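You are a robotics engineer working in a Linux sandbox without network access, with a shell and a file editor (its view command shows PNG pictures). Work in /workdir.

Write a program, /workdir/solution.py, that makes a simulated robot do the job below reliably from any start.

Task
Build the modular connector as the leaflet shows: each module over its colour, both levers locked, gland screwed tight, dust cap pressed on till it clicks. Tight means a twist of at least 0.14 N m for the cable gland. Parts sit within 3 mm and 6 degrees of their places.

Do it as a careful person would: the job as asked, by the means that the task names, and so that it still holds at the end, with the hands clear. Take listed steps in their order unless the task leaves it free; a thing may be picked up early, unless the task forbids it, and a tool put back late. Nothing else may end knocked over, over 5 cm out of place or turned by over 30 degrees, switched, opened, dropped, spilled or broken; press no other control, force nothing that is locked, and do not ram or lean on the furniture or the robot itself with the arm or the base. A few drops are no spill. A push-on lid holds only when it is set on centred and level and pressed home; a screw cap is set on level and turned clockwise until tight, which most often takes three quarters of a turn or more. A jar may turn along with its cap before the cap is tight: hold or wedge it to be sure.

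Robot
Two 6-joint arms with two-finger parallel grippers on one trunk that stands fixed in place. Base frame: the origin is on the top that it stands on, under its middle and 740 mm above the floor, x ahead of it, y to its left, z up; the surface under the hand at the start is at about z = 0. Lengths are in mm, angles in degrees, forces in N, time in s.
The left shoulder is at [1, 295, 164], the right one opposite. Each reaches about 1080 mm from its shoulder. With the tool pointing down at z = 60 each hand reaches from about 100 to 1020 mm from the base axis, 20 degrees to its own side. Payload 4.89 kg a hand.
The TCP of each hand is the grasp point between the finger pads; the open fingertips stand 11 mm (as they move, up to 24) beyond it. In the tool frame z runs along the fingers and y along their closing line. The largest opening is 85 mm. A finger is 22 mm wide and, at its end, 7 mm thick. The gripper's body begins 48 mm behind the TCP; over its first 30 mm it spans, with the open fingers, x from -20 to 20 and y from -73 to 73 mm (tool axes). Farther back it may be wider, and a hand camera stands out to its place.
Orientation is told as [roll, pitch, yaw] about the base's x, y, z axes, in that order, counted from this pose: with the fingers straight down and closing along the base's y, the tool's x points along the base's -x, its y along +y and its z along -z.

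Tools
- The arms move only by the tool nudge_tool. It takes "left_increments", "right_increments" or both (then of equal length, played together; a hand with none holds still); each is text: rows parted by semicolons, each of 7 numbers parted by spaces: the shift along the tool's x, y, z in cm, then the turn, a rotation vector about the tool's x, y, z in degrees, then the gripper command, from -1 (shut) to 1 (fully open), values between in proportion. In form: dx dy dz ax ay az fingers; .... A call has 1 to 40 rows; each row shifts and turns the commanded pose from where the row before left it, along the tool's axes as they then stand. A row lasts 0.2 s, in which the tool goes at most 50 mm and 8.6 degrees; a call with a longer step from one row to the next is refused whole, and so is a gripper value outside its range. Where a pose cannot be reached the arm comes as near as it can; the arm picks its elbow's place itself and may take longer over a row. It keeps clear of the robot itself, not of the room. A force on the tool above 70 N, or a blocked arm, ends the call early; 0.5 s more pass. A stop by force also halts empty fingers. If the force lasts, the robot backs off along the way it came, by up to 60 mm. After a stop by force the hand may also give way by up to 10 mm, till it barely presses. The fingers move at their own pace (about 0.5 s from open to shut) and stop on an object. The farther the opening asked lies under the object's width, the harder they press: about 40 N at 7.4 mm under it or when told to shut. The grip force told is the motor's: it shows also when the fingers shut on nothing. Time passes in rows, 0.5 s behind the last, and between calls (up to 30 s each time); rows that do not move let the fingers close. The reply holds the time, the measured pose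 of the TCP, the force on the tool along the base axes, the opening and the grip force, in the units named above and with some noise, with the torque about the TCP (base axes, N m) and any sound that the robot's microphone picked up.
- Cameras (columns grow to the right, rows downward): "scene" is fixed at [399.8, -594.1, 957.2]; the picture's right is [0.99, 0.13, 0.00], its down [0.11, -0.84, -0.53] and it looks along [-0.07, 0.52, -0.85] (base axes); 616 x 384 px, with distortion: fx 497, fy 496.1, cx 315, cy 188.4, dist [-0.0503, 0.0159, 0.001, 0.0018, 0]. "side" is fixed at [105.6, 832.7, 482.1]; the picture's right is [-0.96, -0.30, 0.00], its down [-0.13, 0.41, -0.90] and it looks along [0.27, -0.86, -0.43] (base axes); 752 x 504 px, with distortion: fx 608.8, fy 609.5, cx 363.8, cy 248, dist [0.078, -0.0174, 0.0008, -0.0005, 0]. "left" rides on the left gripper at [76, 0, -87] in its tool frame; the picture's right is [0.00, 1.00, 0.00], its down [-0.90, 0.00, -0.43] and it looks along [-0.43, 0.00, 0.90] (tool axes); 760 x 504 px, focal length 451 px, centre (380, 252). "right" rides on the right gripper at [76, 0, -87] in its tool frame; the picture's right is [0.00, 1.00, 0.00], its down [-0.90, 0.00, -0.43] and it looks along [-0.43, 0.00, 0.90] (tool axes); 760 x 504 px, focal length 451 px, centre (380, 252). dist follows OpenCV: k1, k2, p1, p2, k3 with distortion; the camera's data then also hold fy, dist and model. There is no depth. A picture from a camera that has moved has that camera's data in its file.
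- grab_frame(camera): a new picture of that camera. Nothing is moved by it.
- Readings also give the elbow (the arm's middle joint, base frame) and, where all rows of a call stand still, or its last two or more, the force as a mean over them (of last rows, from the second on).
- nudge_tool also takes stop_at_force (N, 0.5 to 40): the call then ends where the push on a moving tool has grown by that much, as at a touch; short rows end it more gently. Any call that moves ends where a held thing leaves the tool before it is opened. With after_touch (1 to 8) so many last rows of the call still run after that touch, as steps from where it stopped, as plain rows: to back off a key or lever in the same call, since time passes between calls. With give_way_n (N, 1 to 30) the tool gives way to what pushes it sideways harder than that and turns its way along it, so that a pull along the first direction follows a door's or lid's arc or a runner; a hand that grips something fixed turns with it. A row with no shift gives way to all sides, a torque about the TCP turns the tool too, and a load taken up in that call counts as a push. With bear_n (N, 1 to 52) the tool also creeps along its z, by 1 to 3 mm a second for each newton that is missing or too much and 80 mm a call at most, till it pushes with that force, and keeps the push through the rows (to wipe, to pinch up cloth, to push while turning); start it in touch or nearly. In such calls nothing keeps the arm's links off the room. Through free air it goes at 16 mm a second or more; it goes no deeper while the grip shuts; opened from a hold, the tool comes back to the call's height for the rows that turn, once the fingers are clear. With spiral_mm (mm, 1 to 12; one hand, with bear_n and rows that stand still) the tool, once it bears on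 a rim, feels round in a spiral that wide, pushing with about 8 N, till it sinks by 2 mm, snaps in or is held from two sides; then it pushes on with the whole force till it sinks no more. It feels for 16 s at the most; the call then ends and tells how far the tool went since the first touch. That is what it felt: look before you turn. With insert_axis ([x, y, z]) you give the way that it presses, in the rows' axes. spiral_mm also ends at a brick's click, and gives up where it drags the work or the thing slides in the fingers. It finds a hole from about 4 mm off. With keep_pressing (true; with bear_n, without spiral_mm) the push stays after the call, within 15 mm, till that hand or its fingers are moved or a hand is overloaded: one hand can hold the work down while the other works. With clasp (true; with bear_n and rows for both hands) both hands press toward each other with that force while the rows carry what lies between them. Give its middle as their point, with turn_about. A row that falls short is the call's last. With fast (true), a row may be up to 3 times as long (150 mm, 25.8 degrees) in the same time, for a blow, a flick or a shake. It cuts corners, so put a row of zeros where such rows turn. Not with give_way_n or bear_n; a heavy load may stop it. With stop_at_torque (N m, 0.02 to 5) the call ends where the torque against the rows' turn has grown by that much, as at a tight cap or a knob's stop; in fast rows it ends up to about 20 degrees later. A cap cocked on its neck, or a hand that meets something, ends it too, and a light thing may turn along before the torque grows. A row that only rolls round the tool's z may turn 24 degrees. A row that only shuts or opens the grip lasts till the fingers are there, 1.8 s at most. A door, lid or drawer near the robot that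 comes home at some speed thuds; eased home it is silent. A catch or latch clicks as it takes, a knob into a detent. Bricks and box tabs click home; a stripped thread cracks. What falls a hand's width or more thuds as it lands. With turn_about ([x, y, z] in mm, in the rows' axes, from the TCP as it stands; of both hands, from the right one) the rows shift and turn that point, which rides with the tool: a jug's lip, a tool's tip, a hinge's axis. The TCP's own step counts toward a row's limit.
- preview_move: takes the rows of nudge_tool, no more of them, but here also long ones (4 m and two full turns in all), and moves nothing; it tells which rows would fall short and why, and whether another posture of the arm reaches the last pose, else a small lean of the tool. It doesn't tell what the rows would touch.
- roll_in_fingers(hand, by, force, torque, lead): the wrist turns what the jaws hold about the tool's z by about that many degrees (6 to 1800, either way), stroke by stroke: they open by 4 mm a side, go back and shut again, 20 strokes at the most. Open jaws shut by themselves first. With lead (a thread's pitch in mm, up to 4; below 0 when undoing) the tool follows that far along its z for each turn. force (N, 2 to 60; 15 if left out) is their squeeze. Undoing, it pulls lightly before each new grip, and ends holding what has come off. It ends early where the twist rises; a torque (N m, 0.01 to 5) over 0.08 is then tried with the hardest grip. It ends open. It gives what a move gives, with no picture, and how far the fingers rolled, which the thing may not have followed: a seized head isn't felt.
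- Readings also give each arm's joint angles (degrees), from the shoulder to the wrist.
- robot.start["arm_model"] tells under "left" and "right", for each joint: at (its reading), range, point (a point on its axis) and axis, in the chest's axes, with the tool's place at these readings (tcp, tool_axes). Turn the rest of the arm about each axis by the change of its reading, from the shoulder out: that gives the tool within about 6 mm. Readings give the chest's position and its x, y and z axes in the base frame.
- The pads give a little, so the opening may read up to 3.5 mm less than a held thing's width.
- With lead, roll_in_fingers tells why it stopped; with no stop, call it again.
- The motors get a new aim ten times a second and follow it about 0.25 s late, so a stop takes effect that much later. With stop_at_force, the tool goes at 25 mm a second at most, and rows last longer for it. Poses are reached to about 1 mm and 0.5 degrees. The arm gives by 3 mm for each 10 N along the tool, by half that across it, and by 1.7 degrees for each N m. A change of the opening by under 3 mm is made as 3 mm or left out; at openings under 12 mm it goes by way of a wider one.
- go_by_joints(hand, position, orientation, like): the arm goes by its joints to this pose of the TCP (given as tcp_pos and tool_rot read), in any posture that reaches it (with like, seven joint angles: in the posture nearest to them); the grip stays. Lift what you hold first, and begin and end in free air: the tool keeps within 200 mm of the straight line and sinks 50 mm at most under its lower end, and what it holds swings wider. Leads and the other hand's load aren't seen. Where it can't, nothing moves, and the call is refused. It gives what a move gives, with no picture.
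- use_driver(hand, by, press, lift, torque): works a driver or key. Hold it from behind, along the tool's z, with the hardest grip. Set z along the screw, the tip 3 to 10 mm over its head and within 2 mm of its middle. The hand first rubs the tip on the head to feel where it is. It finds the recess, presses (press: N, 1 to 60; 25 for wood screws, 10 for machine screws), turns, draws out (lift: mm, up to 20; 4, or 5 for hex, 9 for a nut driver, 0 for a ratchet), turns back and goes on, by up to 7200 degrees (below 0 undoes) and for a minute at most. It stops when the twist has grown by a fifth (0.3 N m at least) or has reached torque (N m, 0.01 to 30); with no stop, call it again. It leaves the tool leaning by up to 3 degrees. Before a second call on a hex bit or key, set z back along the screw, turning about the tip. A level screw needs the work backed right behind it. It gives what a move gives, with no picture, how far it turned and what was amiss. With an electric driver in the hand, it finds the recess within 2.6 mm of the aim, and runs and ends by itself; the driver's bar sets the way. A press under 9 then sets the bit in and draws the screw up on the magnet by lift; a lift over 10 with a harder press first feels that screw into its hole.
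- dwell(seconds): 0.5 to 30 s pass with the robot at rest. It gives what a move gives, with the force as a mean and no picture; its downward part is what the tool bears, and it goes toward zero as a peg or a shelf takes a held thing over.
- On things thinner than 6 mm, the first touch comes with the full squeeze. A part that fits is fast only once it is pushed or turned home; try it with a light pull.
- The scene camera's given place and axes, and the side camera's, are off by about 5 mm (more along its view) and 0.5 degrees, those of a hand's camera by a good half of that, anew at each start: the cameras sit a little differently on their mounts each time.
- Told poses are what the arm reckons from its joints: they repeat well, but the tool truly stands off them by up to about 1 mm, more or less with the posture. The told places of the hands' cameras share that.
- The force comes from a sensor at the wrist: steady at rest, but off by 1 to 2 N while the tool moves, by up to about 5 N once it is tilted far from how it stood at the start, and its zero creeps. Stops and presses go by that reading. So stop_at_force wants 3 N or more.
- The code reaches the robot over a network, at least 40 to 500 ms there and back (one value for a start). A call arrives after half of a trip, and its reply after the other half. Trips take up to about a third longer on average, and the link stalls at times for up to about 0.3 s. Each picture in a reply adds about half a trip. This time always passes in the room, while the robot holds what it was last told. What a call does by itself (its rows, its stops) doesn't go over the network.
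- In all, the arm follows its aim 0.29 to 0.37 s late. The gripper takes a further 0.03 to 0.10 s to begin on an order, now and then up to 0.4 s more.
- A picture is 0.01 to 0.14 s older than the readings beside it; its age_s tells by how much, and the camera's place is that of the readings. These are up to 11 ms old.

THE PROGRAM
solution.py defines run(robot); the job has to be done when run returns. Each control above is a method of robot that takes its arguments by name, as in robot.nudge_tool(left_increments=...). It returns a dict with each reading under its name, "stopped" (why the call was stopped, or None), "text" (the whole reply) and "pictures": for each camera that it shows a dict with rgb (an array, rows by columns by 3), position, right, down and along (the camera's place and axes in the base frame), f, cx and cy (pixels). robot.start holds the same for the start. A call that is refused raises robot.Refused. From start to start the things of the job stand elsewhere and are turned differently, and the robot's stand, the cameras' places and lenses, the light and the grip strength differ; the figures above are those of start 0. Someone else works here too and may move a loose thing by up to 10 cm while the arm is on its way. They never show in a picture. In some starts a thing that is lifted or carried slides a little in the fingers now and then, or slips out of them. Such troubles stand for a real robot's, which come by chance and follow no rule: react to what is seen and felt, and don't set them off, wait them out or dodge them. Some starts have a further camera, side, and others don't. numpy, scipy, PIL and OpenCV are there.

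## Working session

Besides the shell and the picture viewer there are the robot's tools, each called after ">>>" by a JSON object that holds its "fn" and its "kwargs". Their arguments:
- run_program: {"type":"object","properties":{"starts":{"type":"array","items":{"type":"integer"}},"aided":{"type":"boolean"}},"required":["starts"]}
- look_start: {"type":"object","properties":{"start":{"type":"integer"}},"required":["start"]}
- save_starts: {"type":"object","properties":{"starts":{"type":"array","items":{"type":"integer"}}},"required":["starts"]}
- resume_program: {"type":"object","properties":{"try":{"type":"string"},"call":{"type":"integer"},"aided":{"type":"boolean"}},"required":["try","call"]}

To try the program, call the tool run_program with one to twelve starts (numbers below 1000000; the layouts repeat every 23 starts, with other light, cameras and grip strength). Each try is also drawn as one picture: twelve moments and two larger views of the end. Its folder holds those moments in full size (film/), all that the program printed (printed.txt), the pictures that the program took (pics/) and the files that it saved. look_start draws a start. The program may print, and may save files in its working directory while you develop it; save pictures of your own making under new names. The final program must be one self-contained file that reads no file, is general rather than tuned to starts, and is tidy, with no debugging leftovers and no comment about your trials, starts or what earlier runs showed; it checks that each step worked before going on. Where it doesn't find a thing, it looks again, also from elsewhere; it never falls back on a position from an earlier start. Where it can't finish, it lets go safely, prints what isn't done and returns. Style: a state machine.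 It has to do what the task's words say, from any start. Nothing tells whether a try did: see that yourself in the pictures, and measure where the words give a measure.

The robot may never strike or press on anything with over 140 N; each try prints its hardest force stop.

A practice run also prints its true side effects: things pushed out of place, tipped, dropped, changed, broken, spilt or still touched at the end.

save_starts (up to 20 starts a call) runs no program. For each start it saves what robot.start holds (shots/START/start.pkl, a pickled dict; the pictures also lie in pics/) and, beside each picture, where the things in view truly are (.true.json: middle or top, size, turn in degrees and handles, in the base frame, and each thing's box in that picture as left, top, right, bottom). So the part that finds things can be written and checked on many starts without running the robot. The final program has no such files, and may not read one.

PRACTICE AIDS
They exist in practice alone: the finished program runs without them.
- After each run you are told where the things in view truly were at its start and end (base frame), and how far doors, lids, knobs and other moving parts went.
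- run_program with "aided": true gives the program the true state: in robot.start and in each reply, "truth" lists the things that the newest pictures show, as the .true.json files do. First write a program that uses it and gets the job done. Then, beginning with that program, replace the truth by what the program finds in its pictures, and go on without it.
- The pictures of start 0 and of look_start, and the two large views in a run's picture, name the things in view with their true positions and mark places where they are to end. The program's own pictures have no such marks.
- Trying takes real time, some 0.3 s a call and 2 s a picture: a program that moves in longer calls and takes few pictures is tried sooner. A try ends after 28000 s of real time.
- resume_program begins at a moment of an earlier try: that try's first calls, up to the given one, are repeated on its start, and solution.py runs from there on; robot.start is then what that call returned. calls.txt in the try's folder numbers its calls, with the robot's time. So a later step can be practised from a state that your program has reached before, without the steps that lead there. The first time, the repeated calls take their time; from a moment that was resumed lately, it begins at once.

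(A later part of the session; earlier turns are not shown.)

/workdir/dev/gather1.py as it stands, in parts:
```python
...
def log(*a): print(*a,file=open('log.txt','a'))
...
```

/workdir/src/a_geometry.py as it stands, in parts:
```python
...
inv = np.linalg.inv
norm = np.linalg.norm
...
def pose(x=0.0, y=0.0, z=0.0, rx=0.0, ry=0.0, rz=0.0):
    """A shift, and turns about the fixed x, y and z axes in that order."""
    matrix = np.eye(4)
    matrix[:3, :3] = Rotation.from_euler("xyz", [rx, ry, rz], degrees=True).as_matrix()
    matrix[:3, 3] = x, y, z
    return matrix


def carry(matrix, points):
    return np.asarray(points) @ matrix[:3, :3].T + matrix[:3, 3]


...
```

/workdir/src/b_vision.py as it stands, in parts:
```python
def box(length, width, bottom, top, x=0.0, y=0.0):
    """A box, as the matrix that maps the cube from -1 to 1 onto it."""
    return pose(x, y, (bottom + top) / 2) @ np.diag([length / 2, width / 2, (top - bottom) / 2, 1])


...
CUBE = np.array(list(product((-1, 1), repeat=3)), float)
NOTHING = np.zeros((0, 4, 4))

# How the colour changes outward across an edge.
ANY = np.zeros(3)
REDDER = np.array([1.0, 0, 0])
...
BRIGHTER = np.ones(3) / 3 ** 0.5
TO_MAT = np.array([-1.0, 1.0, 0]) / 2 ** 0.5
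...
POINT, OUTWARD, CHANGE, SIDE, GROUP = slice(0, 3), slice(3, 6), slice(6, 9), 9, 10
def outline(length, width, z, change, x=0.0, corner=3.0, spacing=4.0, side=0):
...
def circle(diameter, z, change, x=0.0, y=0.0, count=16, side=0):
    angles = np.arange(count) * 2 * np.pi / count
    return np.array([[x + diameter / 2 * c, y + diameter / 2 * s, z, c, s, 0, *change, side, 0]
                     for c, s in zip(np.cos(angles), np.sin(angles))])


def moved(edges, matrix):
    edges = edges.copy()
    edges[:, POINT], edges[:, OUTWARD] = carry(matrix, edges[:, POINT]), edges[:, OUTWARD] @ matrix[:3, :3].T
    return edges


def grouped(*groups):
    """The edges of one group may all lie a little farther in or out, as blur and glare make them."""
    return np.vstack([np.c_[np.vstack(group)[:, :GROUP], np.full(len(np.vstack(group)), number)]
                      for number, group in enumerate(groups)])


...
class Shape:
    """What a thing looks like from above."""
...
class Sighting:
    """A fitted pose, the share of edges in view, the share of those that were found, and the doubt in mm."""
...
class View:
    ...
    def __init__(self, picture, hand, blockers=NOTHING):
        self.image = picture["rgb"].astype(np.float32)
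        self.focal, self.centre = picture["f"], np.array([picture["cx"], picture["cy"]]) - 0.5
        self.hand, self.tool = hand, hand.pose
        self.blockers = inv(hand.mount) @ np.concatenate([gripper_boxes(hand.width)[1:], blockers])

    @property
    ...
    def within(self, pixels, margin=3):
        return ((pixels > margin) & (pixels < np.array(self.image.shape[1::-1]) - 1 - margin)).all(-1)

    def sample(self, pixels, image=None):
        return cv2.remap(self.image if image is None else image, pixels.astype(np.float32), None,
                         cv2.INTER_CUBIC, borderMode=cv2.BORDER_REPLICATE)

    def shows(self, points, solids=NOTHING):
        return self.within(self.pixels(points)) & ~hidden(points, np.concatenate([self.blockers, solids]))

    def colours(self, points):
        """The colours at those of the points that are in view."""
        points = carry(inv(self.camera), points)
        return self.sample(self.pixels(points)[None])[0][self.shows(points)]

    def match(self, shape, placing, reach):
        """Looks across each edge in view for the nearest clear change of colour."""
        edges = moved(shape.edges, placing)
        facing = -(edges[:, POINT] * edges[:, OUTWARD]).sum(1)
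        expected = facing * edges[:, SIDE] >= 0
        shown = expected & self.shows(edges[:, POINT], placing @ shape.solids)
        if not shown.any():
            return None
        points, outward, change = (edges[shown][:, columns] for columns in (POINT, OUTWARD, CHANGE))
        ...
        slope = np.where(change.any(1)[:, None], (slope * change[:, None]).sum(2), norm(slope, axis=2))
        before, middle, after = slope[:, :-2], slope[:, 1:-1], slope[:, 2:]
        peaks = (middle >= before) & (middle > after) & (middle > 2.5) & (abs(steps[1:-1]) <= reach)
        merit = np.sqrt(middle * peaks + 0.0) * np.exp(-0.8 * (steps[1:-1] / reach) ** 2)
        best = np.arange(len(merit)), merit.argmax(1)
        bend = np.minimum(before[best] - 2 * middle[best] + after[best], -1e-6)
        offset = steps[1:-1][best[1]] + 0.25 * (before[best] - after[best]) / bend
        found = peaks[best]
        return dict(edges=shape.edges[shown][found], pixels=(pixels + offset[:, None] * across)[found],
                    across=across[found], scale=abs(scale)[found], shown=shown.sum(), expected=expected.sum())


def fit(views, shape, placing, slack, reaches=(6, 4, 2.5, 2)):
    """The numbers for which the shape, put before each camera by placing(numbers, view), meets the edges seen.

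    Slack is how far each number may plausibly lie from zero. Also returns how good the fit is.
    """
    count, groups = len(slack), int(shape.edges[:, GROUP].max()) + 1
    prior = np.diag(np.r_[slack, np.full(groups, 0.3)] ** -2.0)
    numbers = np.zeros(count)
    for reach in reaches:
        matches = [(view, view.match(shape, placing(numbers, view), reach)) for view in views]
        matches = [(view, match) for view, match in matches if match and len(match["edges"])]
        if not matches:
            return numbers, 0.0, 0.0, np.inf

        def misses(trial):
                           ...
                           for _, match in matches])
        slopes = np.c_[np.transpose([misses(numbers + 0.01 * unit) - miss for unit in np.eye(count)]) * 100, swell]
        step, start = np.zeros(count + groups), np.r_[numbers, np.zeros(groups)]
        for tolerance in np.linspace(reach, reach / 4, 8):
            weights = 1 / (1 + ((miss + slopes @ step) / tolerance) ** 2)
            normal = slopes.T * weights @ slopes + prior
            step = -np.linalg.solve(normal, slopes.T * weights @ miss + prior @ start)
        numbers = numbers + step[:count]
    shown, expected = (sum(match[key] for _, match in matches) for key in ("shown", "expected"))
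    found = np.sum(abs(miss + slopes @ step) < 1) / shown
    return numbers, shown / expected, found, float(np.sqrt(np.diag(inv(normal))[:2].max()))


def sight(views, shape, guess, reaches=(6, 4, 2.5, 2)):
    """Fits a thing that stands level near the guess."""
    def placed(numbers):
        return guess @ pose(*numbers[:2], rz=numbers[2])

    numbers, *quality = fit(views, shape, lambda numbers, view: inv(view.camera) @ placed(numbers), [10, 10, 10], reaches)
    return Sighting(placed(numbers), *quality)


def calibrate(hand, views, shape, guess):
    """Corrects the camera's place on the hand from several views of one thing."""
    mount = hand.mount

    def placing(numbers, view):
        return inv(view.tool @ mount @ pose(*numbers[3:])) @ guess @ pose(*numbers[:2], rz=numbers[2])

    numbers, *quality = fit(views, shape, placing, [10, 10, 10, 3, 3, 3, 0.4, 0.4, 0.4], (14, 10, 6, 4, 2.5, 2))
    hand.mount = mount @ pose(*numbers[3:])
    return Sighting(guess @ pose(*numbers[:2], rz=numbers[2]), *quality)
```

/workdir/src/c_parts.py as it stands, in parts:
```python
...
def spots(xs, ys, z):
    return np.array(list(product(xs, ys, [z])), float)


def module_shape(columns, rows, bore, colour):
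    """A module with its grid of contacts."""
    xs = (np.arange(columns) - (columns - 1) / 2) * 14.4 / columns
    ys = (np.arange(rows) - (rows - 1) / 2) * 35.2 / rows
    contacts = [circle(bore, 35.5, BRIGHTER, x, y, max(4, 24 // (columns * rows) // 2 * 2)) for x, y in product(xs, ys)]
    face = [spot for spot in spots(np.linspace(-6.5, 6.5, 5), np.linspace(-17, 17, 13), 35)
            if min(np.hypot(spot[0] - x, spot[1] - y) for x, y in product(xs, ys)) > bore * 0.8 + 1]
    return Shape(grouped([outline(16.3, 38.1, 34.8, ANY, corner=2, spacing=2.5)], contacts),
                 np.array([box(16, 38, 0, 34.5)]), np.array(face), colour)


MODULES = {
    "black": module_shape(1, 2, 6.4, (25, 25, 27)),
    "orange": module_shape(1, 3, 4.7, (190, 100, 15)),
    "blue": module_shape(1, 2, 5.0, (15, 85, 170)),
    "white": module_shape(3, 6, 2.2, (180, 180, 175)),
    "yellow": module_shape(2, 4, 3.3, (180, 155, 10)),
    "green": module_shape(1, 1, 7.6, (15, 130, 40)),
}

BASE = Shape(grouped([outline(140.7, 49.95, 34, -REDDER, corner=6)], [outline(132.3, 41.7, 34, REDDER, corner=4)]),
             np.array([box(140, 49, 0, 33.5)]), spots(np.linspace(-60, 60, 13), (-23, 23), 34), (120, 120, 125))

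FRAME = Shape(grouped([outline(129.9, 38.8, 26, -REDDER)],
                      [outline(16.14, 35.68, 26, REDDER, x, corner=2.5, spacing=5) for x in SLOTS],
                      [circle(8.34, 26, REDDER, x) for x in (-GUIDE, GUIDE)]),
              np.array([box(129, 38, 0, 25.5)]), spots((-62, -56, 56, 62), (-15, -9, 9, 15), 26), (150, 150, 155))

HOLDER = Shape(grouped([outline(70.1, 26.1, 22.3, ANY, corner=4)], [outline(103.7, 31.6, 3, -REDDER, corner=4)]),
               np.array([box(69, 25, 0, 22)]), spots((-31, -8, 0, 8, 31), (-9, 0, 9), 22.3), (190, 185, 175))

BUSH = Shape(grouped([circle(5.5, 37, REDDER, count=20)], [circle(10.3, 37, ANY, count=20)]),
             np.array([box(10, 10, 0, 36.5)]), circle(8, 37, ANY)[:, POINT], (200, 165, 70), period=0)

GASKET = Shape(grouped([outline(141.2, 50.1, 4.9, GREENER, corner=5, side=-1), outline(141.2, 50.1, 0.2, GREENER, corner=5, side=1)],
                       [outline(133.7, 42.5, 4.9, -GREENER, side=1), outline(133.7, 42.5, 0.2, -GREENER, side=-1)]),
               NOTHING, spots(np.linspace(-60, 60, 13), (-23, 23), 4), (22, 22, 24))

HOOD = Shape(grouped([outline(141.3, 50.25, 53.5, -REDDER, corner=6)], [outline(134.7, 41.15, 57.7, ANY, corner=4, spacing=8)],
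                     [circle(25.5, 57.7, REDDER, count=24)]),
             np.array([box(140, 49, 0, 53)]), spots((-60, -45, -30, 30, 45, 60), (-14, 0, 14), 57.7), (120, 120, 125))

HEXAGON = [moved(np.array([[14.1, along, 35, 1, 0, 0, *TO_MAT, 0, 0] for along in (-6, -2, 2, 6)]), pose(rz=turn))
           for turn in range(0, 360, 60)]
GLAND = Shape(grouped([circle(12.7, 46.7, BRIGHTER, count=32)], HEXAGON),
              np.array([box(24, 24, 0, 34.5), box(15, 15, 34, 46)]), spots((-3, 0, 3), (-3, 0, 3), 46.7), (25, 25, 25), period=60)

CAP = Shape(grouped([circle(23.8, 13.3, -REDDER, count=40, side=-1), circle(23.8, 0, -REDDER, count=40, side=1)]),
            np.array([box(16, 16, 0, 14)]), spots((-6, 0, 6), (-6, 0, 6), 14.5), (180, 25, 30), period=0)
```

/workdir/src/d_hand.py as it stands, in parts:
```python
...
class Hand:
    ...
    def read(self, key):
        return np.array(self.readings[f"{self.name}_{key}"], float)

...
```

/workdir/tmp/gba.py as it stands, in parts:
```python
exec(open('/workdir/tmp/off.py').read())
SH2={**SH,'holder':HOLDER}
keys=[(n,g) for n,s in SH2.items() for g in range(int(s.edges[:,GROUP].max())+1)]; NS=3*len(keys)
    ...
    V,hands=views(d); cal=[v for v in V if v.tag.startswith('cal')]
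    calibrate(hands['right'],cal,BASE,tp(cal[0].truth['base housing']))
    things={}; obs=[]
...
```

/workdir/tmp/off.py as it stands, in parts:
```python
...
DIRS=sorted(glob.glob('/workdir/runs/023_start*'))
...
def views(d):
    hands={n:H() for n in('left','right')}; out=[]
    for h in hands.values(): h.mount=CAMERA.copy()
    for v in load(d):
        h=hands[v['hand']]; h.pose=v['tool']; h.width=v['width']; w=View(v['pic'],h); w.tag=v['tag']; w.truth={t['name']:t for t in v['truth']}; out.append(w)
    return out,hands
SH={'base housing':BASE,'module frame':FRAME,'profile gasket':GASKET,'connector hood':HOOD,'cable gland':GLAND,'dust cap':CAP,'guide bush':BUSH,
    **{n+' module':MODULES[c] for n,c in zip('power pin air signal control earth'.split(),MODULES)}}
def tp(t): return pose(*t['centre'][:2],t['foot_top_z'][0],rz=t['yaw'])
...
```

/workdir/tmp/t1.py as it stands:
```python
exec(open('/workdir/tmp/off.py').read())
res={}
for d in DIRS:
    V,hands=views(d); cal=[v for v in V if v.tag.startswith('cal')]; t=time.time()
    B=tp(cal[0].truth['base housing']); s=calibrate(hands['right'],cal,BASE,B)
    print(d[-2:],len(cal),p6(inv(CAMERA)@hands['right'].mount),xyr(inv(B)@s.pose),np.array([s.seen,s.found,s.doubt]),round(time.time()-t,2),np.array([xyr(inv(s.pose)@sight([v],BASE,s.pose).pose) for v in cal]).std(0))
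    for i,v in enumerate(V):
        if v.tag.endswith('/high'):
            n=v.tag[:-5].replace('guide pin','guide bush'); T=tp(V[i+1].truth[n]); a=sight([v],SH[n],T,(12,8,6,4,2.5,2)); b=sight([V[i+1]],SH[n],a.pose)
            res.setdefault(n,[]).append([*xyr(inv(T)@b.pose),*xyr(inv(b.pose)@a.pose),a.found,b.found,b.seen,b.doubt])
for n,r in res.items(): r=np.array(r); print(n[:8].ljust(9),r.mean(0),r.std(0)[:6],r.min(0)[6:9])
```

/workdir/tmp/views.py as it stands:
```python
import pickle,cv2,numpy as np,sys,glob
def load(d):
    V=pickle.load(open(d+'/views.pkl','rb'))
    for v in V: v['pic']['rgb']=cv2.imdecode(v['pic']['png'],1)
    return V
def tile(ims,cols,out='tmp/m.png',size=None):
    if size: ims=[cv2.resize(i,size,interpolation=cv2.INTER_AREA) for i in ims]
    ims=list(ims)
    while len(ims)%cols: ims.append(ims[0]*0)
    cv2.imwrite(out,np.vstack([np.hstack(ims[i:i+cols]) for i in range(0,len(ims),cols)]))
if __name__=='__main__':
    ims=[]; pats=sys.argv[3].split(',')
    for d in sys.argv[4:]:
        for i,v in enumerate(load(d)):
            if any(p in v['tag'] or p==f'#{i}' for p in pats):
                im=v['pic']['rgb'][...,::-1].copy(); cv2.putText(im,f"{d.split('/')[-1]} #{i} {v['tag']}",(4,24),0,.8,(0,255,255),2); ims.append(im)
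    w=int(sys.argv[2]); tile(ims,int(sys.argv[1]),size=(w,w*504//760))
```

View /workdir/tmp/m.png

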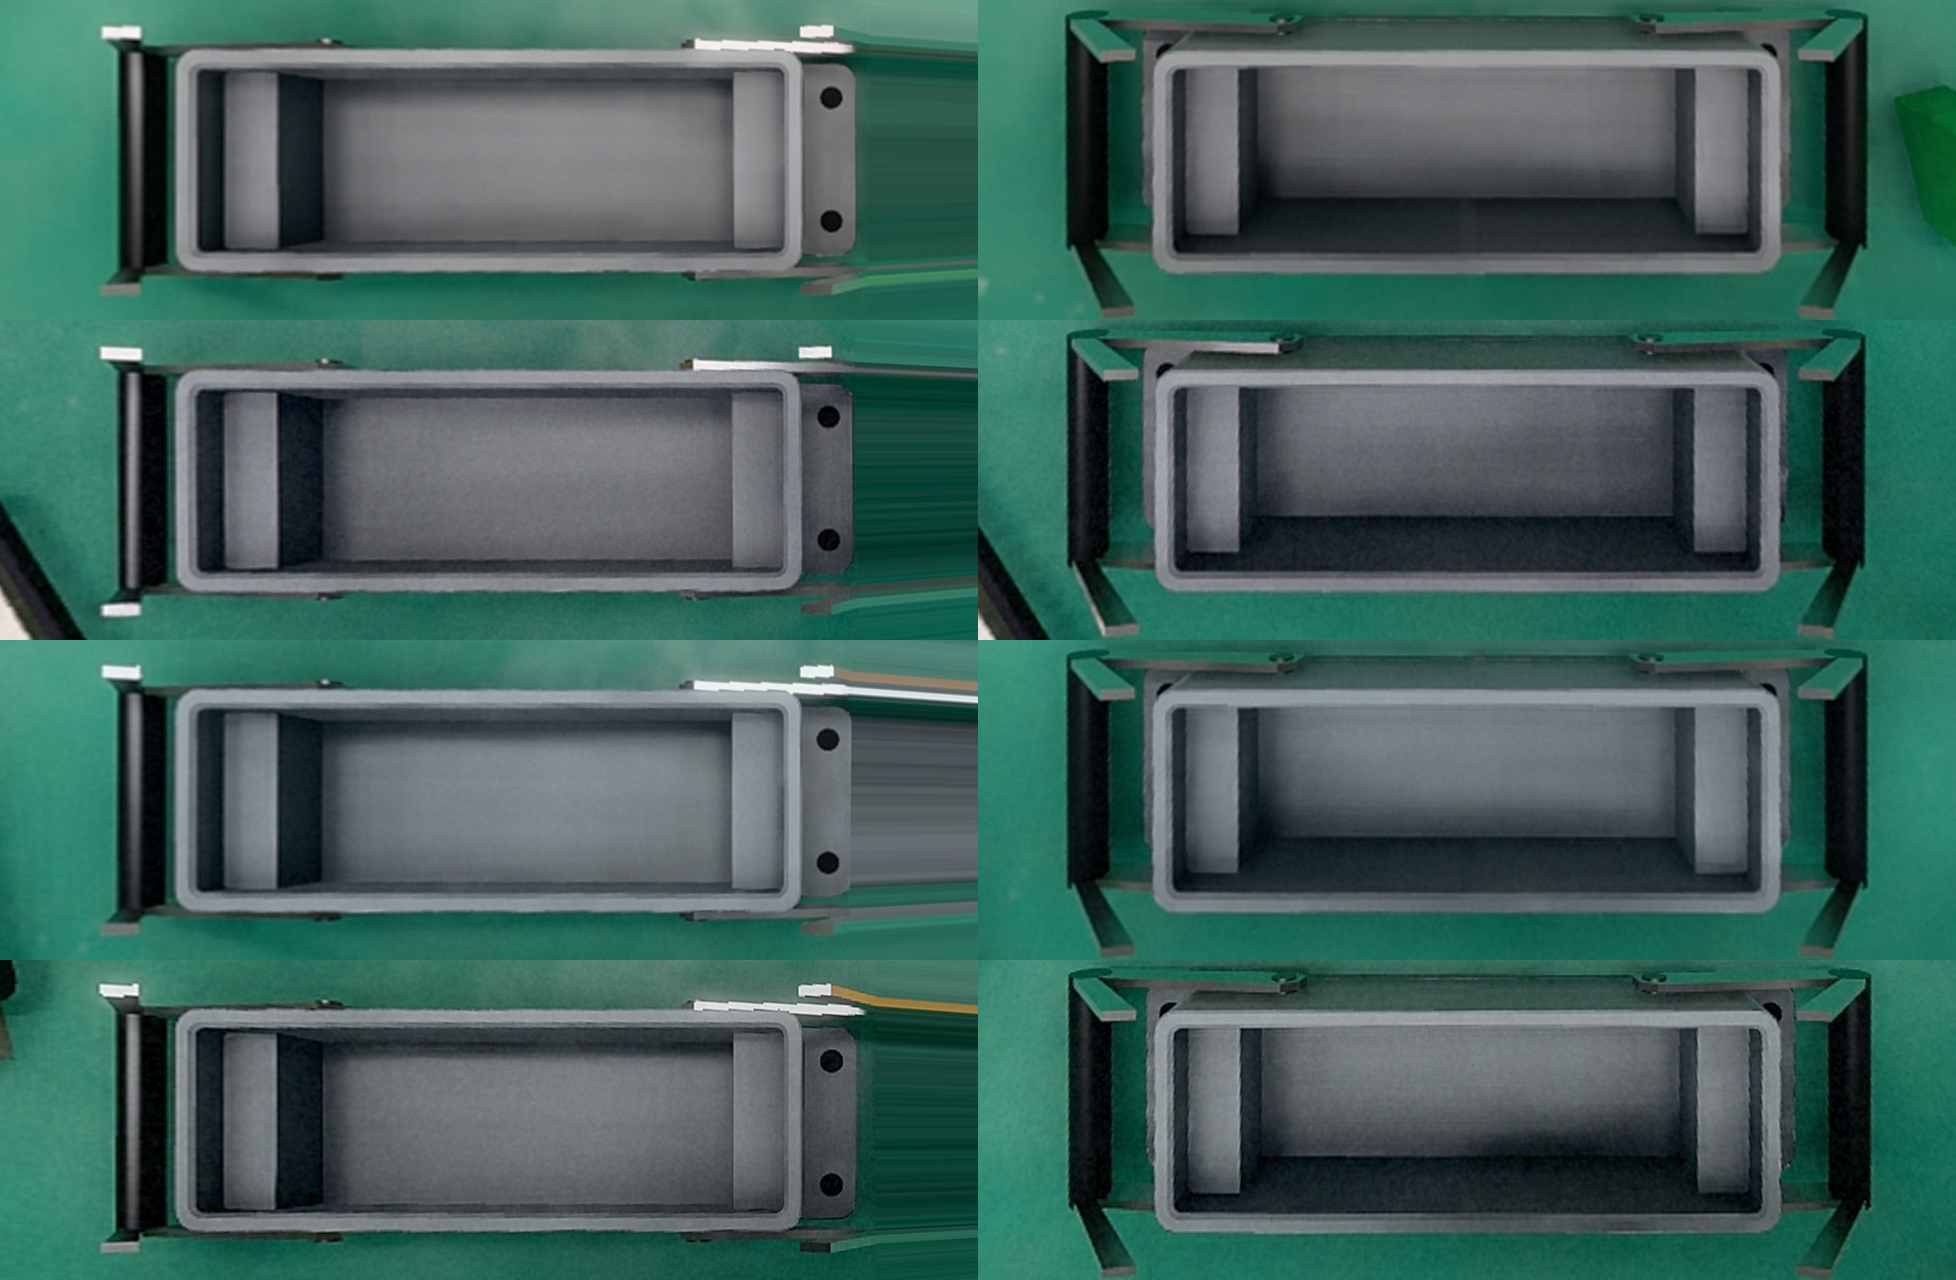

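```bash
cd /workdir && python3 - <<'E'
import re
s=open('src/c_parts.py').read()
s=s.replace("circle(bore, 35.5,","circle(bore, 35.3,").replace("outline(16.3, 38.1, 34.8, ANY","outline(16.3, 38.1, 34.7, ANY")
s=s.replace("module_shape(1, 2, 6.4,","module_shape(1, 2, 5.9,").replace("module_shape(1, 3, 4.7,","module_shape(1, 3, 4.5,").replace("module_shape(1, 2, 5.0,","module_shape(1, 2, 4.7,").replace("(3, 6, 2.2,","(3, 6, 2.0,").replace("(1, 1, 7.6,","(1, 1, 7.1,")
s=s.replace("""BASE = Shape(grouped([outline(140.7, 49.95, 34, -REDDER, corner=6)], [outline(132.3, 41.7, 34, REDDER, corner=4)]),
             np.array([box(140, 49, 0, 33.5)]), spots(np.linspace(-60, 60, 13), (-23, 23), 34), (120, 120, 125))""",
"""RIM = Shape(outline(141, 50, 33.85, -REDDER, corner=6, spacing=3), np.array([box(140, 49, 0, 33.5)]))
BASE = Shape(grouped([RIM.edges], [outline(133, 42, 33, REDDER, corner=4)]),
             RIM.solids, spots(np.linspace(-60, 60, 13), (-23, 23), 34), (120, 120, 125))""")
s=s.replace("outline(129.9, 38.8, 26,","outline(130, 38.95, 26,").replace("outline(16.14, 35.68, 26,","outline(15.9, 35.45, 26,").replace("circle(8.34, 26,","circle(8.05, 26,")
s=s.replace("outline(70.1, 26.1, 22.3,","outline(70.1, 26.1, 22.6,").replace("outline(103.7, 31.6, 3,","outline(103.9, 31.8, 4.7,")
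s=s.replace("circle(5.5, 37,","circle(5.4, 37.25,").replace("circle(10.3, 37,","circle(10.1, 37.25,")
s=s.replace("141.2, 50.1, 4.9","140.9, 49.9, 5.6").replace("141.2, 50.1, 0.2","140.9, 49.9, 0.9").replace("133.7, 42.5, 4.9","133.5, 42.4, 5.6").replace("133.7, 42.5, 0.2","133.5, 42.4, 0.9")
s=s.replace("141.3, 50.25, 53.5","141.3, 50.2, 54").replace("134.7, 41.15, 57.7","132.3, 41.1, 58").replace("circle(25.5, 57.7","circle(25.55, 57.6")
s=s.replace("circle(12.7, 46.7","circle(12.9, 47.1").replace("[14.1, along","[13.65, along")
s=s.replace("circle(23.8, 13.3,","circle(24.4, 13.6,").replace("circle(23.8, 0,","circle(24.4, 0.3,")
open('src/c_parts.py','w').write(s)
s=open('src/b_vision.py').read()
s=s.replace("[10, 10, 10, 3, 3, 3, 0.4, 0.4, 0.4]","[10, 10, 10, 3, 3, 5, 0.3, 0.3, 0.3]")
open('src/b_vision.py','w').write(s)
E
sed -i 's/cal,BASE,/cal,RIM,/; s/sight(\[v\],BASE/sight([v],RIM/' tmp/t1.py tmp/gba.py; sed -i "s/SH2={\*\*SH,/SH2={**SH,'base housing':RIM,/" tmp/gba.py; python3 tmp/t1.py | grep -v ' mo'; python3 tmp/gba.py | grep -v 'module., .) dz' | cut -c1-60
```

```text
24 6 [-1.79  0.63 -3.28  0.34 -0.22  0.23] [-0.54  0.25  0.24] [0.99 0.93 0.05] 0.08 [0.23 0.07 0.05]
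27 6 [-2.34 -0.18 -0.77 -0.04 -0.01  0.05] [ 0.41  0.27 -0.41] [0.99 0.95 0.04] 0.08 [0.12 0.13 0.06]
29 6 [-0.3   1.28  0.33  0.21  0.02  0.02] [ 0.42 -0.38  0.42] [0.99 0.92 0.05] 0.08 [0.22 0.07 0.08]
30 6 [ 4.46 -0.1  -7.39  0.17 -0.09 -0.15] [-0.59 -0.37 -0.06] [0.99 0.97 0.04] 0.08 [0.02 0.06 0.05]
32 6 [ 0.84  0.09 -3.92  0.16  0.03  0.3 ] [ 0.39 -0.67 -0.2 ] [0.99 0.96 0.05] 0.09 [0.21 0.1  0.07]
37 6 [ 1.05  0.12  0.94  0.36 -0.07  0.13] [ 0.2  -0.31 -0.32] [0.99 0.95 0.04] 0.08 [0.09 0.02 0.05]
40 6 [-0.    1.49  0.77  0.15 -0.05 -0.18] [ 0.41 -0.64 -0.2 ] [0.99 0.95 0.04] 0.09 [0.12 0.07 0.05]
41 6 [ 1.1   1.79 -2.89  0.56 -0.3   0.19] [-0.3  -1.01 -0.22] [0.99 0.95 0.05] 0.08 [0.17 0.03 0.07]
43 6 [-1.09 -2.25 -4.99 -0.01 -0.03  0.5 ] [-0.85  0.29 -0.38] [0.99 0.97 0.04] 0.08 [0.11 0.11 0.08]
44 6 [-0.57 -0.56  6.34  0.12  0.15  0.27] [-0.7   0.87  0.17] [0.99 0.95 0.05] 0.09 [0.14 0.09 0.03]
cable gl  [-0.49 -0.01 -0.49  0.26 -0.17  2.83  0.57  0.63  0.93  0.11] [0.59 0.68 5.71 0.41 0.41 3.88] [0.   0.3  0.91]
module f  [-0.37  0.11 -0.04  0.34 -0.05  0.01  0.99  0.91  1.    0.04] [0.48 0.39 0.25 0.24 0.23 0.05] [0.97 0.87 1.  ]
connecto  [-0.44  0.18  0.05  0.34  0.03 -0.02  0.93  0.95  1.    0.07] [0.48 0.48 0.3  0.24 0.12 0.03] [0.85 0.91 1.  ]
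profile   [-0.24 -0.06 -0.03  0.23  0.05  0.03  1.    1.    1.    0.06] [0.65 0.35 0.25 0.3  0.25 0.05] [1.   0.98 1.  ]
dust cap  [-0.05  0.3   0.   -0.05 -0.08 -0.    0.86  0.95  1.    0.11] [0.47 0.59 0.   0.24 0.36 0.  ] [0.78 0.9  1.  ]
guide bu  [-0.32 -0.06  0.    0.2   0.03 -0.    1.    0.94  1.    0.08] [0.28 0.49 0.   0.19 0.15 0.  ] [1.  0.9 1. ]
signal m  [ 0.13 -0.84 -0.06 -0.02 -0.21  0.1   0.88  0.8   1.    0.08] [1.95 0.9  0.23 0.76 0.19 0.14] [0.74 0.67 1.  ]
control   [-0.8  -0.77  0.1  -0.16 -0.16 -0.08  0.92  0.88  1.    0.1 ] [1.98 0.91 0.24 0.74 0.26 0.15] [0.87 0.75 1.  ]
('base housing', 0) dz,sx,sy [-0.04 -0.03 -0.01] 0.104449442
('module frame', 0) dz,sx,sy [-0.11  0.01  0.01] 0.115557607
('module frame', 1) dz,sx,sy [-0.09  0.01 -0.02] 0.112368835
('module frame', 2) dz,sx,sy [-0.09 -0.   -0.01] 0.117892381
('profile gasket', 0) dz,sx,sy [-0.07 -0.06 -0.02] 0.1058086
('profile gasket', 1) dz,sx,sy [-0.01 -0.02  0.01] 0.1059564
('connector hood', 0) dz,sx,sy [-0.06  0.03  0.01] 0.1205720
('connector hood', 1) dz,sx,sy [ 0.42 -0.08 -0.02] 0.1244411
('connector hood', 2) dz,sx,sy [-0.12  0.01 -0.01] 0.1253786
('cable gland', 0) dz,sx,sy [-0.05 -0.04 -0.05] 0.1301252414
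('cable gland', 1) dz,sx,sy [-0.32 -0.54 -0.42] 0.1582330946
('dust cap', 0) dz,sx,sy [-0.16  0.05  0.05] 0.1059122604988
('guide bush', 0) dz,sx,sy [-0.04  0.01  0.01] 0.10705493200
('guide bush', 1) dz,sx,sy [-0.05  0.01 -0.08] 0.10747610133
('holder', 0) dz,sx,sy [-0.02  0.03  0.04] 0.105598315671741
('holder', 1) dz,sx,sy [0.02 0.   0.  ] 0.10609665664948255
24 mountR [ 0.07 -0.56  0.16 -0.11 -0.01 -0.1 ] mountL [ 3.7
27 mountR [-0.08 -0.04 -0.27  0.01  0.07 -0.03] mountL [ 2.5
29 mountR [ 0.21 -0.56  0.39 -0.11 -0.03 -0.03] mountL [-0.6
30 mountR [ 0.06 -0.28 -0.07 -0.09 -0.03 -0.  ] mountL [-0.6
32 mountR [-0.33 -0.61 -0.14 -0.17  0.08 -0.05] mountL [ 1.1
37 mountR [-0.06 -0.71 -0.   -0.2   0.02 -0.05] mountL [ 0.6
40 mountR [ 0.44 -0.7   0.07 -0.18 -0.11  0.04] mountL [ 0.6
41 mountR [-1.06 -1.62  0.12 -0.4   0.27 -0.1 ] mountL [-1.2
43 mountR [ 0.29  0.37 -0.11  0.12 -0.09 -0.07] mountL [ 0.5
44 mountR [ 0.23  0.14  0.41  0.02 -0.02 -0.16] mountL [ 1.3
t0 mountR [-0.2  -0.69 -0.3  -0.23  0.05 -0.01] mountL [ 0.3
16 mountR [-0.23  0.11  0.27  0.05  0.03  0.33] mountL [-0.5
t3 mountR [-0.36  0.03 -0.16  0.03  0.08  0.09] mountL [ 1.8
```

```bash
cd /workdir && cat > tmp/t3.py <<'E'
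exec(open('/workdir/tmp/off.py').read())
SH2={**SH,'holder':HOLDER}; C={}; mats=[]
def tint(c,mat): c=np.sqrt(c/mat[1]); return c
for d in DIRS+sorted(glob.glob('/workdir/runs/022_start*')):
    V,hands=views(d)
    for v in V:
        mat=np.median(v.image[:300:4,::4].reshape(-1,3),0); mats.append(mat)
        if 'guide pin' in v.truth and 'guide bush' in v.truth: v.truth['holder']=dict(centre=[375,-80,0],yaw=-90,foot_top_z=[0,0])
        for n,t in v.truth.items():
            if n not in SH2: continue
            s=sight([v],SH2[n],tp(t),(10,6,4,2.5,2))
            if s.seen<.8 or s.found<.6 or norm((s.pose-tp(t))[:2,3])>6: continue
            c=v.colours(carry(s.pose,SH2[n].face))
            if len(c): C.setdefault(n,[]).append([*np.median(c,0),*mat])
C['mat']=np.c_[mats,mats]
for n,c in C.items():
    c=np.array(c); x=c[:,:3].clip(0)+20; ch=x/x.sum(1)[:,None]; br=np.log(x.sum(1)/(c[:,4]+20)/3)
    print(n[:9].ljust(10),len(c),np.median(c[:,:3],0).round(),'chroma',np.percentile(ch,[1,50,99],axis=0).T.round(2).tolist(),'bright',np.percentile(br,[1,50,99]))
E
python3 tmp/t3.py
```

```text
base hous  124 [137. 141. 141.] chroma [[0.31, 0.33, 0.35], [0.33, 0.34, 0.34], [0.32, 0.34, 0.35]] bright [-0.03  0.17  0.38]
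guide bus  146 [183. 145.  58.] chroma [[0.37, 0.45, 0.51], [0.34, 0.37, 0.4], [0.1, 0.17, 0.29]] bright [-0.81  0.13  0.65]
power mod  118 [40. 39. 36.] chroma [[0.3, 0.34, 0.39], [0.32, 0.33, 0.35], [0.26, 0.33, 0.37]] bright [-1.6  -0.87 -0.14]
air modul  110 [ 27.  97. 179.] chroma [[0.09, 0.12, 0.23], [0.31, 0.32, 0.34], [0.46, 0.55, 0.59]] bright [-0.39 -0.07  0.19]
control m  123 [219. 177.  19.] chroma [[0.45, 0.5, 0.53], [0.38, 0.41, 0.44], [0.05, 0.08, 0.17]] bright [-0.11  0.22  0.41]
earth mod  129 [ 32. 158.  60.] chroma [[0.12, 0.17, 0.27], [0.46, 0.58, 0.62], [0.23, 0.26, 0.29]] bright [-0.58 -0.26  0.1 ]
dust cap   146 [208.  32.  38.] chroma [[0.46, 0.67, 0.79], [0.09, 0.15, 0.27], [0.12, 0.17, 0.27]] bright [-0.58 -0.19  0.29]
holder     114 [219. 211. 191.] chroma [[0.33, 0.35, 0.37], [0.33, 0.34, 0.34], [0.29, 0.31, 0.33]] bright [0.23 0.5  0.74]
pin modul  140 [222. 116.  24.] chroma [[0.48, 0.57, 0.61], [0.3, 0.32, 0.34], [0.06, 0.11, 0.21]] bright [-0.21  0.07  0.33]
signal mo  96 [209. 209. 197.] chroma [[0.32, 0.34, 0.36], [0.33, 0.34, 0.34], [0.3, 0.32, 0.34]] bright [0.29 0.55 0.75]
profile g  75 [19. 18. 18.] chroma [[0.29, 0.35, 0.4], [0.31, 0.33, 0.35], [0.26, 0.33, 0.38]] bright [-1.6  -1.27 -0.9 ]
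connector  46 [111. 114. 113.] chroma [[0.31, 0.33, 0.35], [0.33, 0.34, 0.34], [0.31, 0.34, 0.35]] bright [-0.21 -0.03  0.3 ]
module fr  40 [149. 150. 153.] chroma [[0.32, 0.34, 0.36], [0.33, 0.33, 0.34], [0.3, 0.33, 0.35]] bright [-0.58  0.35  0.52]
cable gla  51 [15. 14. 13.] chroma [[0.3, 0.36, 0.41], [0.32, 0.34, 0.35], [0.25, 0.31, 0.36]] bright [-1.72 -1.34 -0.93]
mat        460 [ 39. 111.  86.] chroma [[0.17, 0.2, 0.25], [0.41, 0.44, 0.47], [0.33, 0.36, 0.39]] bright [-0.34 -0.28 -0.22]
```

```bash
cd /workdir && python3 - <<'E'
s=open('src/b_vision.py').read()
s=s.replace("""        self.image = picture["rgb"].astype(np.float32)
""","""        image = picture["rgb"].astype(np.float32)
        red, green, blue = image[::4, ::4].reshape(-1, 3).T
        mat = green[(green > red + 20) & (green > blue)]
        self.image = image * np.float32(110 / np.median(mat) if len(mat) > 1000 else 1)
""")
s=s.replace("""    def match(self, shape, placing, reach):""","""    def top_view(self, grid):
        \"\"\"The picture as it falls on a grid of points, and where the fingers leave it clear.\"\"\"
        clear = np.ones(self.image.shape[:2], np.float32)
        for blocker in self.blockers:
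            cv2.fillConvexPoly(clear, cv2.convexHull(self.pixels(carry(blocker, CUBE)).astype(np.int32)), 0)
        pixels = self.pixels(carry(inv(self.camera), grid))
        clear = self.within(pixels) & (self.sample(pixels, cv2.erode(clear, np.ones((7, 7)))) > 0.5)
        return self.sample(pixels, cv2.GaussianBlur(self.image, None, 0.8)).clip(0), clear

    def match(self, shape, placing, reach):""")
a=s.index("def sight("); b=s.index("def calibrate(")
s=s[:a]+'''def sight(views, shape, guess, slack=LEVEL, reaches=(6, 4, 2.5, 2)):
    """Fits a thing near the guess; slack is its freedom along and about its own axes."""
    numbers, *quality = fit(views, shape, lambda numbers, view: inv(view.camera) @ guess @ pose(*numbers), slack, reaches)
    return Sighting(guess @ pose(*numbers), *quality)


'''+s[b:]
s=s.replace("prior = np.diag(np.r_[slack, np.full(groups, 0.3)] ** -2.0)","prior = np.diag((np.r_[slack, np.full(groups, 0.3)] + 1e-4) ** -2)")
s=s.replace("NOTHING = np.zeros((0, 4, 4))\n","NOTHING = np.zeros((0, 4, 4))\nLEVEL = (10, 10, 0, 0, 0, 10)\nGRID = 1.5\n")
s+='''

def likeness(colours, colour):
    """From 0 to 1; glare may wash a colour out and shade may darken it."""
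    colours, colour = np.asarray(colours) + 20.0, np.asarray(colour) + 20.0
    tint, own = colours / colours.sum(-1, keepdims=True) - 1 / 3, colour / colour.sum() - 1 / 3
    strength = np.clip(tint @ own / (own @ own + 1e-6), 0.55, 1.35)
    off_tint = norm(tint - strength[..., None] * own, axis=-1) / 0.055
    off_light = np.log(colours.sum(-1) / colour.sum()) / 0.5
    return np.exp(-(off_tint ** 2 + off_light ** 2) / 2)


def candidates(views, shape, area, count):
    """Poses in the area (x from, x to, y from, y to) where edge directions and colour are most like the shape's."""
    height = shape.face[0, 2]
    xs, ys = np.arange(*area[:2], GRID), np.arange(*area[2:], GRID)
    grid = np.stack(np.meshgrid(xs, ys, [height], indexing="ij"), -1)[:, :, 0]
    maps, cover = 0, 0
    for view in views:
        image, clear = view.top_view(grid)
        by_x, by_y = np.gradient(np.log(image + 20), axis=(0, 1))
        energy = (by_x ** 2 + by_y ** 2).sum(2) + 0.01
        layers = (by_x ** 2 - by_y ** 2).sum(2) / energy, 2 * (by_x * by_y).sum(2) / energy, likeness(image, shape.colour)
        maps, cover = maps + np.array(layers) * clear, cover + clear
    maps = [cv2.GaussianBlur(layer, None, 0.7) for layer in np.float32(maps / np.maximum(cover, 1))]

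    edges = shape.edges[abs(shape.edges[:, 2] - height) < 5]
    radius = int(norm(edges[:, :2], axis=1).max() / GRID) + 2

    def correlate(layer, points, weights):
        kernel = np.zeros((2 * radius + 1,) * 2, np.float32)
        np.add.at(kernel, tuple(np.round(points[:, :2] / GRID).astype(int).T + radius), weights / len(points))
        return cv2.filter2D(layer, -1, kernel, borderType=cv2.BORDER_CONSTANT)

    best, best_yaw = np.zeros(grid.shape[:2]), np.zeros(grid.shape[:2])
    for yaw in np.arange(0, max(shape.period, 1), 150 / radius):
        turned = moved(edges, pose(rz=yaw))
        nx, ny = turned[:, OUTWARD][:, :2].T
        lines = correlate(maps[0], turned, nx ** 2 - ny ** 2) + correlate(maps[1], turned, 2 * nx * ny)
        score = lines * (correlate(maps[2], carry(pose(rz=yaw), shape.face), 1) + 0.05)
        best_yaw[score > best] = yaw
        best = np.maximum(best, score)
    poses = []
    for _ in range(count):
        row, column = np.unravel_index(best.argmax(), best.shape)
        poses.append(pose(xs[row], ys[column], rz=best_yaw[row, column]))
        best[max(row - 4, 0):row + 5, max(column - 4, 0):column + 5] = -1
    return poses


def recognise(view, shape, guess):
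    """Fits the shape near the guess; the merit, from 0 to 1, is how well edges and colour agree."""
    sighting = sight([view], shape, guess)
    colours = view.colours(carry(sighting.pose, shape.face))
    if not len(colours) or sighting.seen < 0.6:
        return 0.0, guess
    return sighting.found * np.sqrt(np.median(likeness(colours, shape.colour))) * min(1, sighting.seen + 0.2), sighting.pose


def find(views, shape, area):
    """The places in the area that may show the shape, best first, each with its merit."""
    finds = [max((recognise(view, shape, guess) for view in views), key=lambda item: item[0])
             for guess in candidates(views, shape, area, 5)]
    return sorted(finds, key=lambda item: -item[0])
'''
open('src/b_vision.py','w').write(s)
s=open('src/c_parts.py').read()
for a,b in(("(25, 25, 27)","(35, 35, 33)"),("(190, 100, 15)","(220, 116, 24)"),("(15, 85, 170)","(27, 97, 179)"),("(180, 180, 175)","(205, 205, 197)"),("(180, 155, 10)","(219, 177, 19)"),("(15, 130, 40)","(32, 158, 60)"),
  ("34), (120, 120, 125)","34), (137, 140, 140)"),("(150, 150, 155)","(135, 136, 138)"),("(190, 185, 175)","(219, 211, 191)"),("(200, 165, 70)","(183, 145, 58)"),("(22, 22, 24)","(19, 18, 18)"),("(120, 120, 125)","(111, 114, 113)"),("(25, 25, 25)","(16, 15, 14)"),("(180, 25, 30)","(208, 32, 38)")):
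    assert a in s,a; s=s.replace(a,b)
a=s.index("HEXAGON ="); b=s.index("CAP =")
s=s[:a]+'''GLAND = Shape(grouped([circle(12.8, 47, BRIGHTER, count=32)], [circle(15.5, 46.5, TO_MAT, count=16)]),
              np.array([box(24, 24, 0, 34.5), box(15, 15, 34, 46)]), spots((-3, 0, 3), (-3, 0, 3), 47), (16, 15, 14), period=0)

'''+s[b:]
open('src/c_parts.py','w').write(s)
E
cat > tmp/t4.py <<'E'
exec(open('/workdir/tmp/off.py').read())
SH2={**SH,'holder':HOLDER}; del SH2['guide bush']; R={}
for d in DIRS:
    V,hands=views(d); cal=[v for v in V if v.tag.startswith('cal')]; S=V[:6]; T={'holder':dict(centre=[375,-80,0],yaw=-90,foot_top_z=[0,0])}; t0=time.time()
    for v in S: T.update(v.truth)
    for n,sh in SH2.items():
        F=find(S,sh,(100,560,-500,500)); e=[norm((p-tp(T[n]))[:2,3]) for m,p in F]
        good=max([m for (m,p),x in zip(F,e) if x<8],default=0); bad=max([(m,*p[:2,3]) for (m,p),x in zip(F,e) if x>=8],default=(0,0,0))
        R.setdefault(n,[]).append((good,bad[0]))
        if good-bad[0]<.2: print(d[-2:],n,round(good,2),np.array(bad),T[n]['centre'])
        if n=='base housing': calibrate(hands['right'],cal,RIM,tp(T[n]))
print(time.time()-t0)
for n,r in R.items(): print(n[:9].ljust(10),*np.array(r).T)
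E
python3 tmp/t4.py
```

```text
24 base housing 0.99 [  0.85 254.1  -61.11] [254.0, -72.0, 17.0]
24 holder 0.96 [  0.82 375.14 -90.27] [375, -80, 0]
27 base housing 0.98 [   0.84  240.02 -112.62] [248.0, -97.0, 17.0]
27 pin module 0.98 [   0.79  365.52 -158.67] [377.0, -158.0, 18.0]
27 control module 0.97 [   0.82  428.75 -184.47] [437.0, -183.0, 18.0]
29 base housing 0.93 [   0.79  236.23 -107.59] [235.0, -98.0, 17.0]
29 profile gasket 0 [   0.22  238.15 -118.18] [165.0, 55.0, 11.0]
29 signal module 1.0 [   0.81  348.3  -293.28] [339.0, -299.0, 18.0]
29 holder 0.99 [  0.8  374.46 -91.1 ] [375, -80, 0]
30 base housing 0.9 [  0.81 262.61 -51.91] [257.0, -60.0, 17.0]
30 pin module 1.0 [   0.81  300.35 -222.75] [290.0, -218.0, 18.0]
30 control module 0.99 [   0.91  470.27 -170.4 ] [479.0, -168.0, 18.0]
32 base housing 0.92 [  0.83 276.68 -79.56] [277.0, -90.0, 17.0]
32 profile gasket 0 [  0.45 273.79 -78.15] [314.0, 96.0, 11.0]
32 control module 0.96 [   0.81  459.82 -192.43] [468.0, -190.0, 18.0]
37 base housing 0.99 [  0.81 250.88 -32.99] [247.0, -42.0, 17.0]
37 cable gland 0.67 [  0.56 114.6  365.91] [378.0, 388.0, 23.0]
37 control module 1.0 [   0.9   236.42 -249.12] [245.0, -244.0, 18.0]
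40 base housing 0.97 [  0.81 241.85 -67.13] [248.0, -60.0, 17.0]
41 base housing 0.93 [  0.78 247.74 -90.56] [245.0, -83.0, 17.0]
41 cable gland 0.67 [  0.59 113.38 366.35] [394.0, 402.0, 23.0]
43 base housing 0.95 [  0.84 289.76 -50.65] [290.0, -68.0, 17.0]
43 control module 0.99 [   0.83  364.95 -215.22] [357.0, -220.0, 18.0]
43 holder 0.99 [  0.84 376.53 -71.99] [375, -80, 0]
44 base housing 0.87 [  0.85 283.75 -90.26] [282.0, -77.0, 17.0]
44 cable gland 0.88 [  0.72 115.14 367.05] [309.0, 263.0, 23.0]
44 control module 0.98 [   0.83  344.49 -304.63] [338.0, -311.0, 18.0]
15.979366064071655
base hous  [0.99 0.98 0.93 0.9  0.92 0.99 0.97 0.93 0.95 0.87] [0.85 0.84 0.79 0.81 0.83 0.81 0.81 0.78 0.84 0.85]
module fr  [0.97 0.97 0.97 0.95 0.95 0.96 0.97 0.94 0.96 0.99] [0.39 0.47 0.35 0.38 0.47 0.38 0.36 0.38 0.34 0.41]
profile g  [0.91 0.72 0.   0.78 0.   0.7  0.79 0.68 0.84 0.83] [0.35 0.44 0.22 0.34 0.45 0.41 0.36 0.33 0.34 0.4 ]
connector  [0.97 0.96 0.97 0.96 0.95 0.97 0.96 0.96 0.95 0.98] [0.58 0.61 0.46 0.67 0.59 0.6  0.55 0.62 0.56 0.6 ]
cable gla  [0.98 0.93 0.92 0.95 0.75 0.67 0.94 0.67 0.85 0.88] [0.7  0.61 0.61 0.63 0.53 0.56 0.66 0.59 0.59 0.72]
dust cap   [0.95 1.   0.92 0.97 0.94 0.99 0.99 0.89 0.94 0.97] [0.   0.01 0.   0.   0.   0.   0.   0.   0.   0.  ]
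power mod  [0.9  0.9  0.87 0.87 0.9  0.87 0.92 0.85 0.9  0.93] [0.5  0.53 0.42 0.58 0.55 0.6  0.45 0.57 0.47 0.57]
pin modul  [0.98 0.98 0.98 1.   0.96 0.96 1.   0.98 0.98 0.97] [0.63 0.79 0.7  0.81 0.72 0.72 0.73 0.64 0.73 0.68]
air modul  [0.98 0.99 0.99 1.   1.   0.99 0.96 0.98 0.99 0.97] [0.43 0.68 0.67 0.7  0.68 0.6  0.54 0.72 0.64 0.61]
signal mo  [0.99 0.98 1.   1.   0.94 0.96 1.   0.93 1.   0.99] [0.44 0.46 0.81 0.53 0.31 0.45 0.37 0.39 0.35 0.4 ]
control m  [0.99 0.97 0.99 0.99 0.96 1.   0.98 0.96 0.99 0.98] [0.74 0.82 0.78 0.91 0.81 0.9  0.77 0.71 0.83 0.83]
earth mod  [1.   0.99 1.   0.99 0.9  0.92 0.98 0.91 0.99 0.97] [0.39 0.4  0.42 0.6  0.44 0.5  0.49 0.33 0.58 0.24]
holder     [0.96 0.96 0.99 0.99 0.99 0.96 0.97 0.98 0.99 0.98] [0.82 0.5  0.8  0.54 0.77 0.73 0.75 0.44 0.84 0.76]
```

```bash
cd /workdir && python3 - <<'E'
s=open('src/b_vision.py').read()
s=s.replace("def candidates(views, shape, area, count):","def candidates(views, shape, area, foot):").replace("np.meshgrid(xs, ys, [height]","np.meshgrid(xs, ys, [foot + height]").replace("for _ in range(count):\n        row","for _ in range(5):\n        row").replace("pose(xs[row], ys[column], rz=","pose(xs[row], ys[column], foot, rz=")
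s=s.replace("""        return dict(edges=shape.edges[shown][found], pixels=(pixels + offset[:, None] * across)[found],
                    across=across[found], scale=abs(scale)[found], shown=shown.sum(), expected=expected.sum())""",
"""        return dict(edges=shape.edges[shown][found], pixels=(pixels + offset[:, None] * across)[found],
                    across=across[found], scale=abs(scale)[found], shown=shape.edges[shown], expected=expected.sum())""")
a=s.index("    shown, expected = (sum"); b=s.index("def sight(")
s=s[:a]+'''    shown, edges = (np.vstack([match[key] for _, match in matches]) for key in ("shown", "edges"))
    found, looked_for = by_direction(edges[abs(miss + slopes @ step) < 1]), by_direction(shown)
    share = (found.sum() / len(shown) + ((found + 0.5) / (looked_for + 0.5)).min()) / 2
    seen = len(shown) / sum(match["expected"] for _, match in matches)
    return numbers, seen, share, float(np.sqrt(np.diag(inv(normal))[:2].max()))


'''+s[b:]
s=s.replace("def fit(views,",'''def by_direction(edges):
    """How many edges face each of the four sides."""
    return np.bincount(np.round(np.arctan2(edges[:, 4], edges[:, 3]) / (np.pi / 2)).astype(int) % 4, minlength=4)


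def fit(views,''')
a=s.index("def recognise(")
s=s[:a]+'''def recognise(views, shape, guess):
    """Fits the shape near the guess; the merit, from 0 to 1, is how well edges and colour agree."""
    merits, poses = [], []
    for view in views:
        if view.shows(carry(inv(view.camera) @ guess, shape.face)).mean() > 0.5:
            sighting = sight([view], shape, guess)
            colours = view.colours(carry(sighting.pose, shape.face))
            if len(colours) and sighting.seen > 0.6:
                merits.append(sighting.found * np.median(likeness(colours, shape.colour)) ** 0.5 * min(1, sighting.seen + 0.2))
                poses.append(sighting.pose)
    return ((max(merits) + np.mean(merits)) / 2, poses[np.argmax(merits)]) if merits else (0.0, guess)


def find(views, shape, area, foot=0.0):
    """The places in the area that may show the shape, best first, each with its merit."""
    finds = [recognise(views, shape, guess) for guess in candidates(views, shape, area, foot)]
    return sorted(finds, key=lambda item: -item[0])
'''
open('src/b_vision.py','w').write(s)
E
sed -i "s/F=find(S,sh,(100,560,-500,500))/F=find(S,sh,(130,560,-500,500),8*(sh is GASKET))/; s/good-bad\[0\]<.2/good-bad[0]<.12/" tmp/t4.py; python3 tmp/t4.py
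```

```text
44 base housing 0.55 [  0.64 283.75 -90.26] [282.0, -77.0, 17.0]
14.903898477554321
base hous  [0.91 0.93 0.89 0.74 0.79 0.93 0.9  0.84 0.85 0.55] [0.65 0.67 0.63 0.57 0.63 0.51 0.55 0.6  0.67 0.64]
module fr  [0.9  0.91 0.96 0.9  0.94 0.96 0.97 0.94 0.96 0.98] [0.23 0.3  0.21 0.26 0.3  0.22 0.21 0.2  0.21 0.22]
profile g  [0.92 0.84 0.85 0.84 0.74 0.77 0.88 0.79 0.85 0.9 ] [0.38 0.42 0.35 0.45 0.36 0.44 0.36 0.4  0.44 0.39]
connector  [0.96 0.96 0.96 0.93 0.95 0.92 0.91 0.95 0.95 0.96] [0.31 0.38 0.29 0.38 0.33 0.34 0.28 0.33 0.31 0.34]
cable gla  [0.94 0.92 0.92 0.91 0.62 0.61 0.91 0.63 0.84 0.77] [0.09 0.19 0.12 0.25 0.15 0.17 0.1  0.24 0.2  0.17]
dust cap   [0.91 0.9  0.75 0.84 0.85 0.88 0.89 0.8  0.77 0.86] [0.   0.01 0.   0.   0.   0.   0.   0.   0.   0.  ]
power mod  [0.76 0.81 0.81 0.79 0.79 0.79 0.8  0.81 0.8  0.87] [0.39 0.48 0.35 0.53 0.43 0.41 0.35 0.39 0.36 0.42]
pin modul  [0.97 0.94 0.97 0.99 0.93 0.93 0.98 0.96 0.96 0.96] [0.46 0.66 0.56 0.69 0.59 0.58 0.51 0.48 0.56 0.53]
air modul  [0.98 0.97 0.97 0.99 0.98 0.98 0.96 0.98 0.99 0.97] [0.32 0.57 0.56 0.58 0.53 0.47 0.39 0.55 0.46 0.55]
signal mo  [0.98 0.98 1.   0.99 0.94 0.96 1.   0.93 1.   0.99] [0.33 0.39 0.73 0.44 0.26 0.38 0.27 0.33 0.31 0.32]
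control m  [0.97 0.97 0.99 0.97 0.96 0.98 0.97 0.92 0.99 0.97] [0.57 0.73 0.69 0.81 0.68 0.8  0.65 0.62 0.72 0.76]
earth mod  [0.98 0.98 0.96 0.98 0.9  0.91 0.97 0.91 0.98 0.94] [0.29 0.3  0.34 0.52 0.37 0.41 0.26 0.23 0.39 0.18]
holder     [0.88 0.9  0.96 0.97 0.95 0.84 0.9  0.92 0.92 0.94] [0.6  0.47 0.58 0.48 0.53 0.52 0.58 0.36 0.62 0.55]
```

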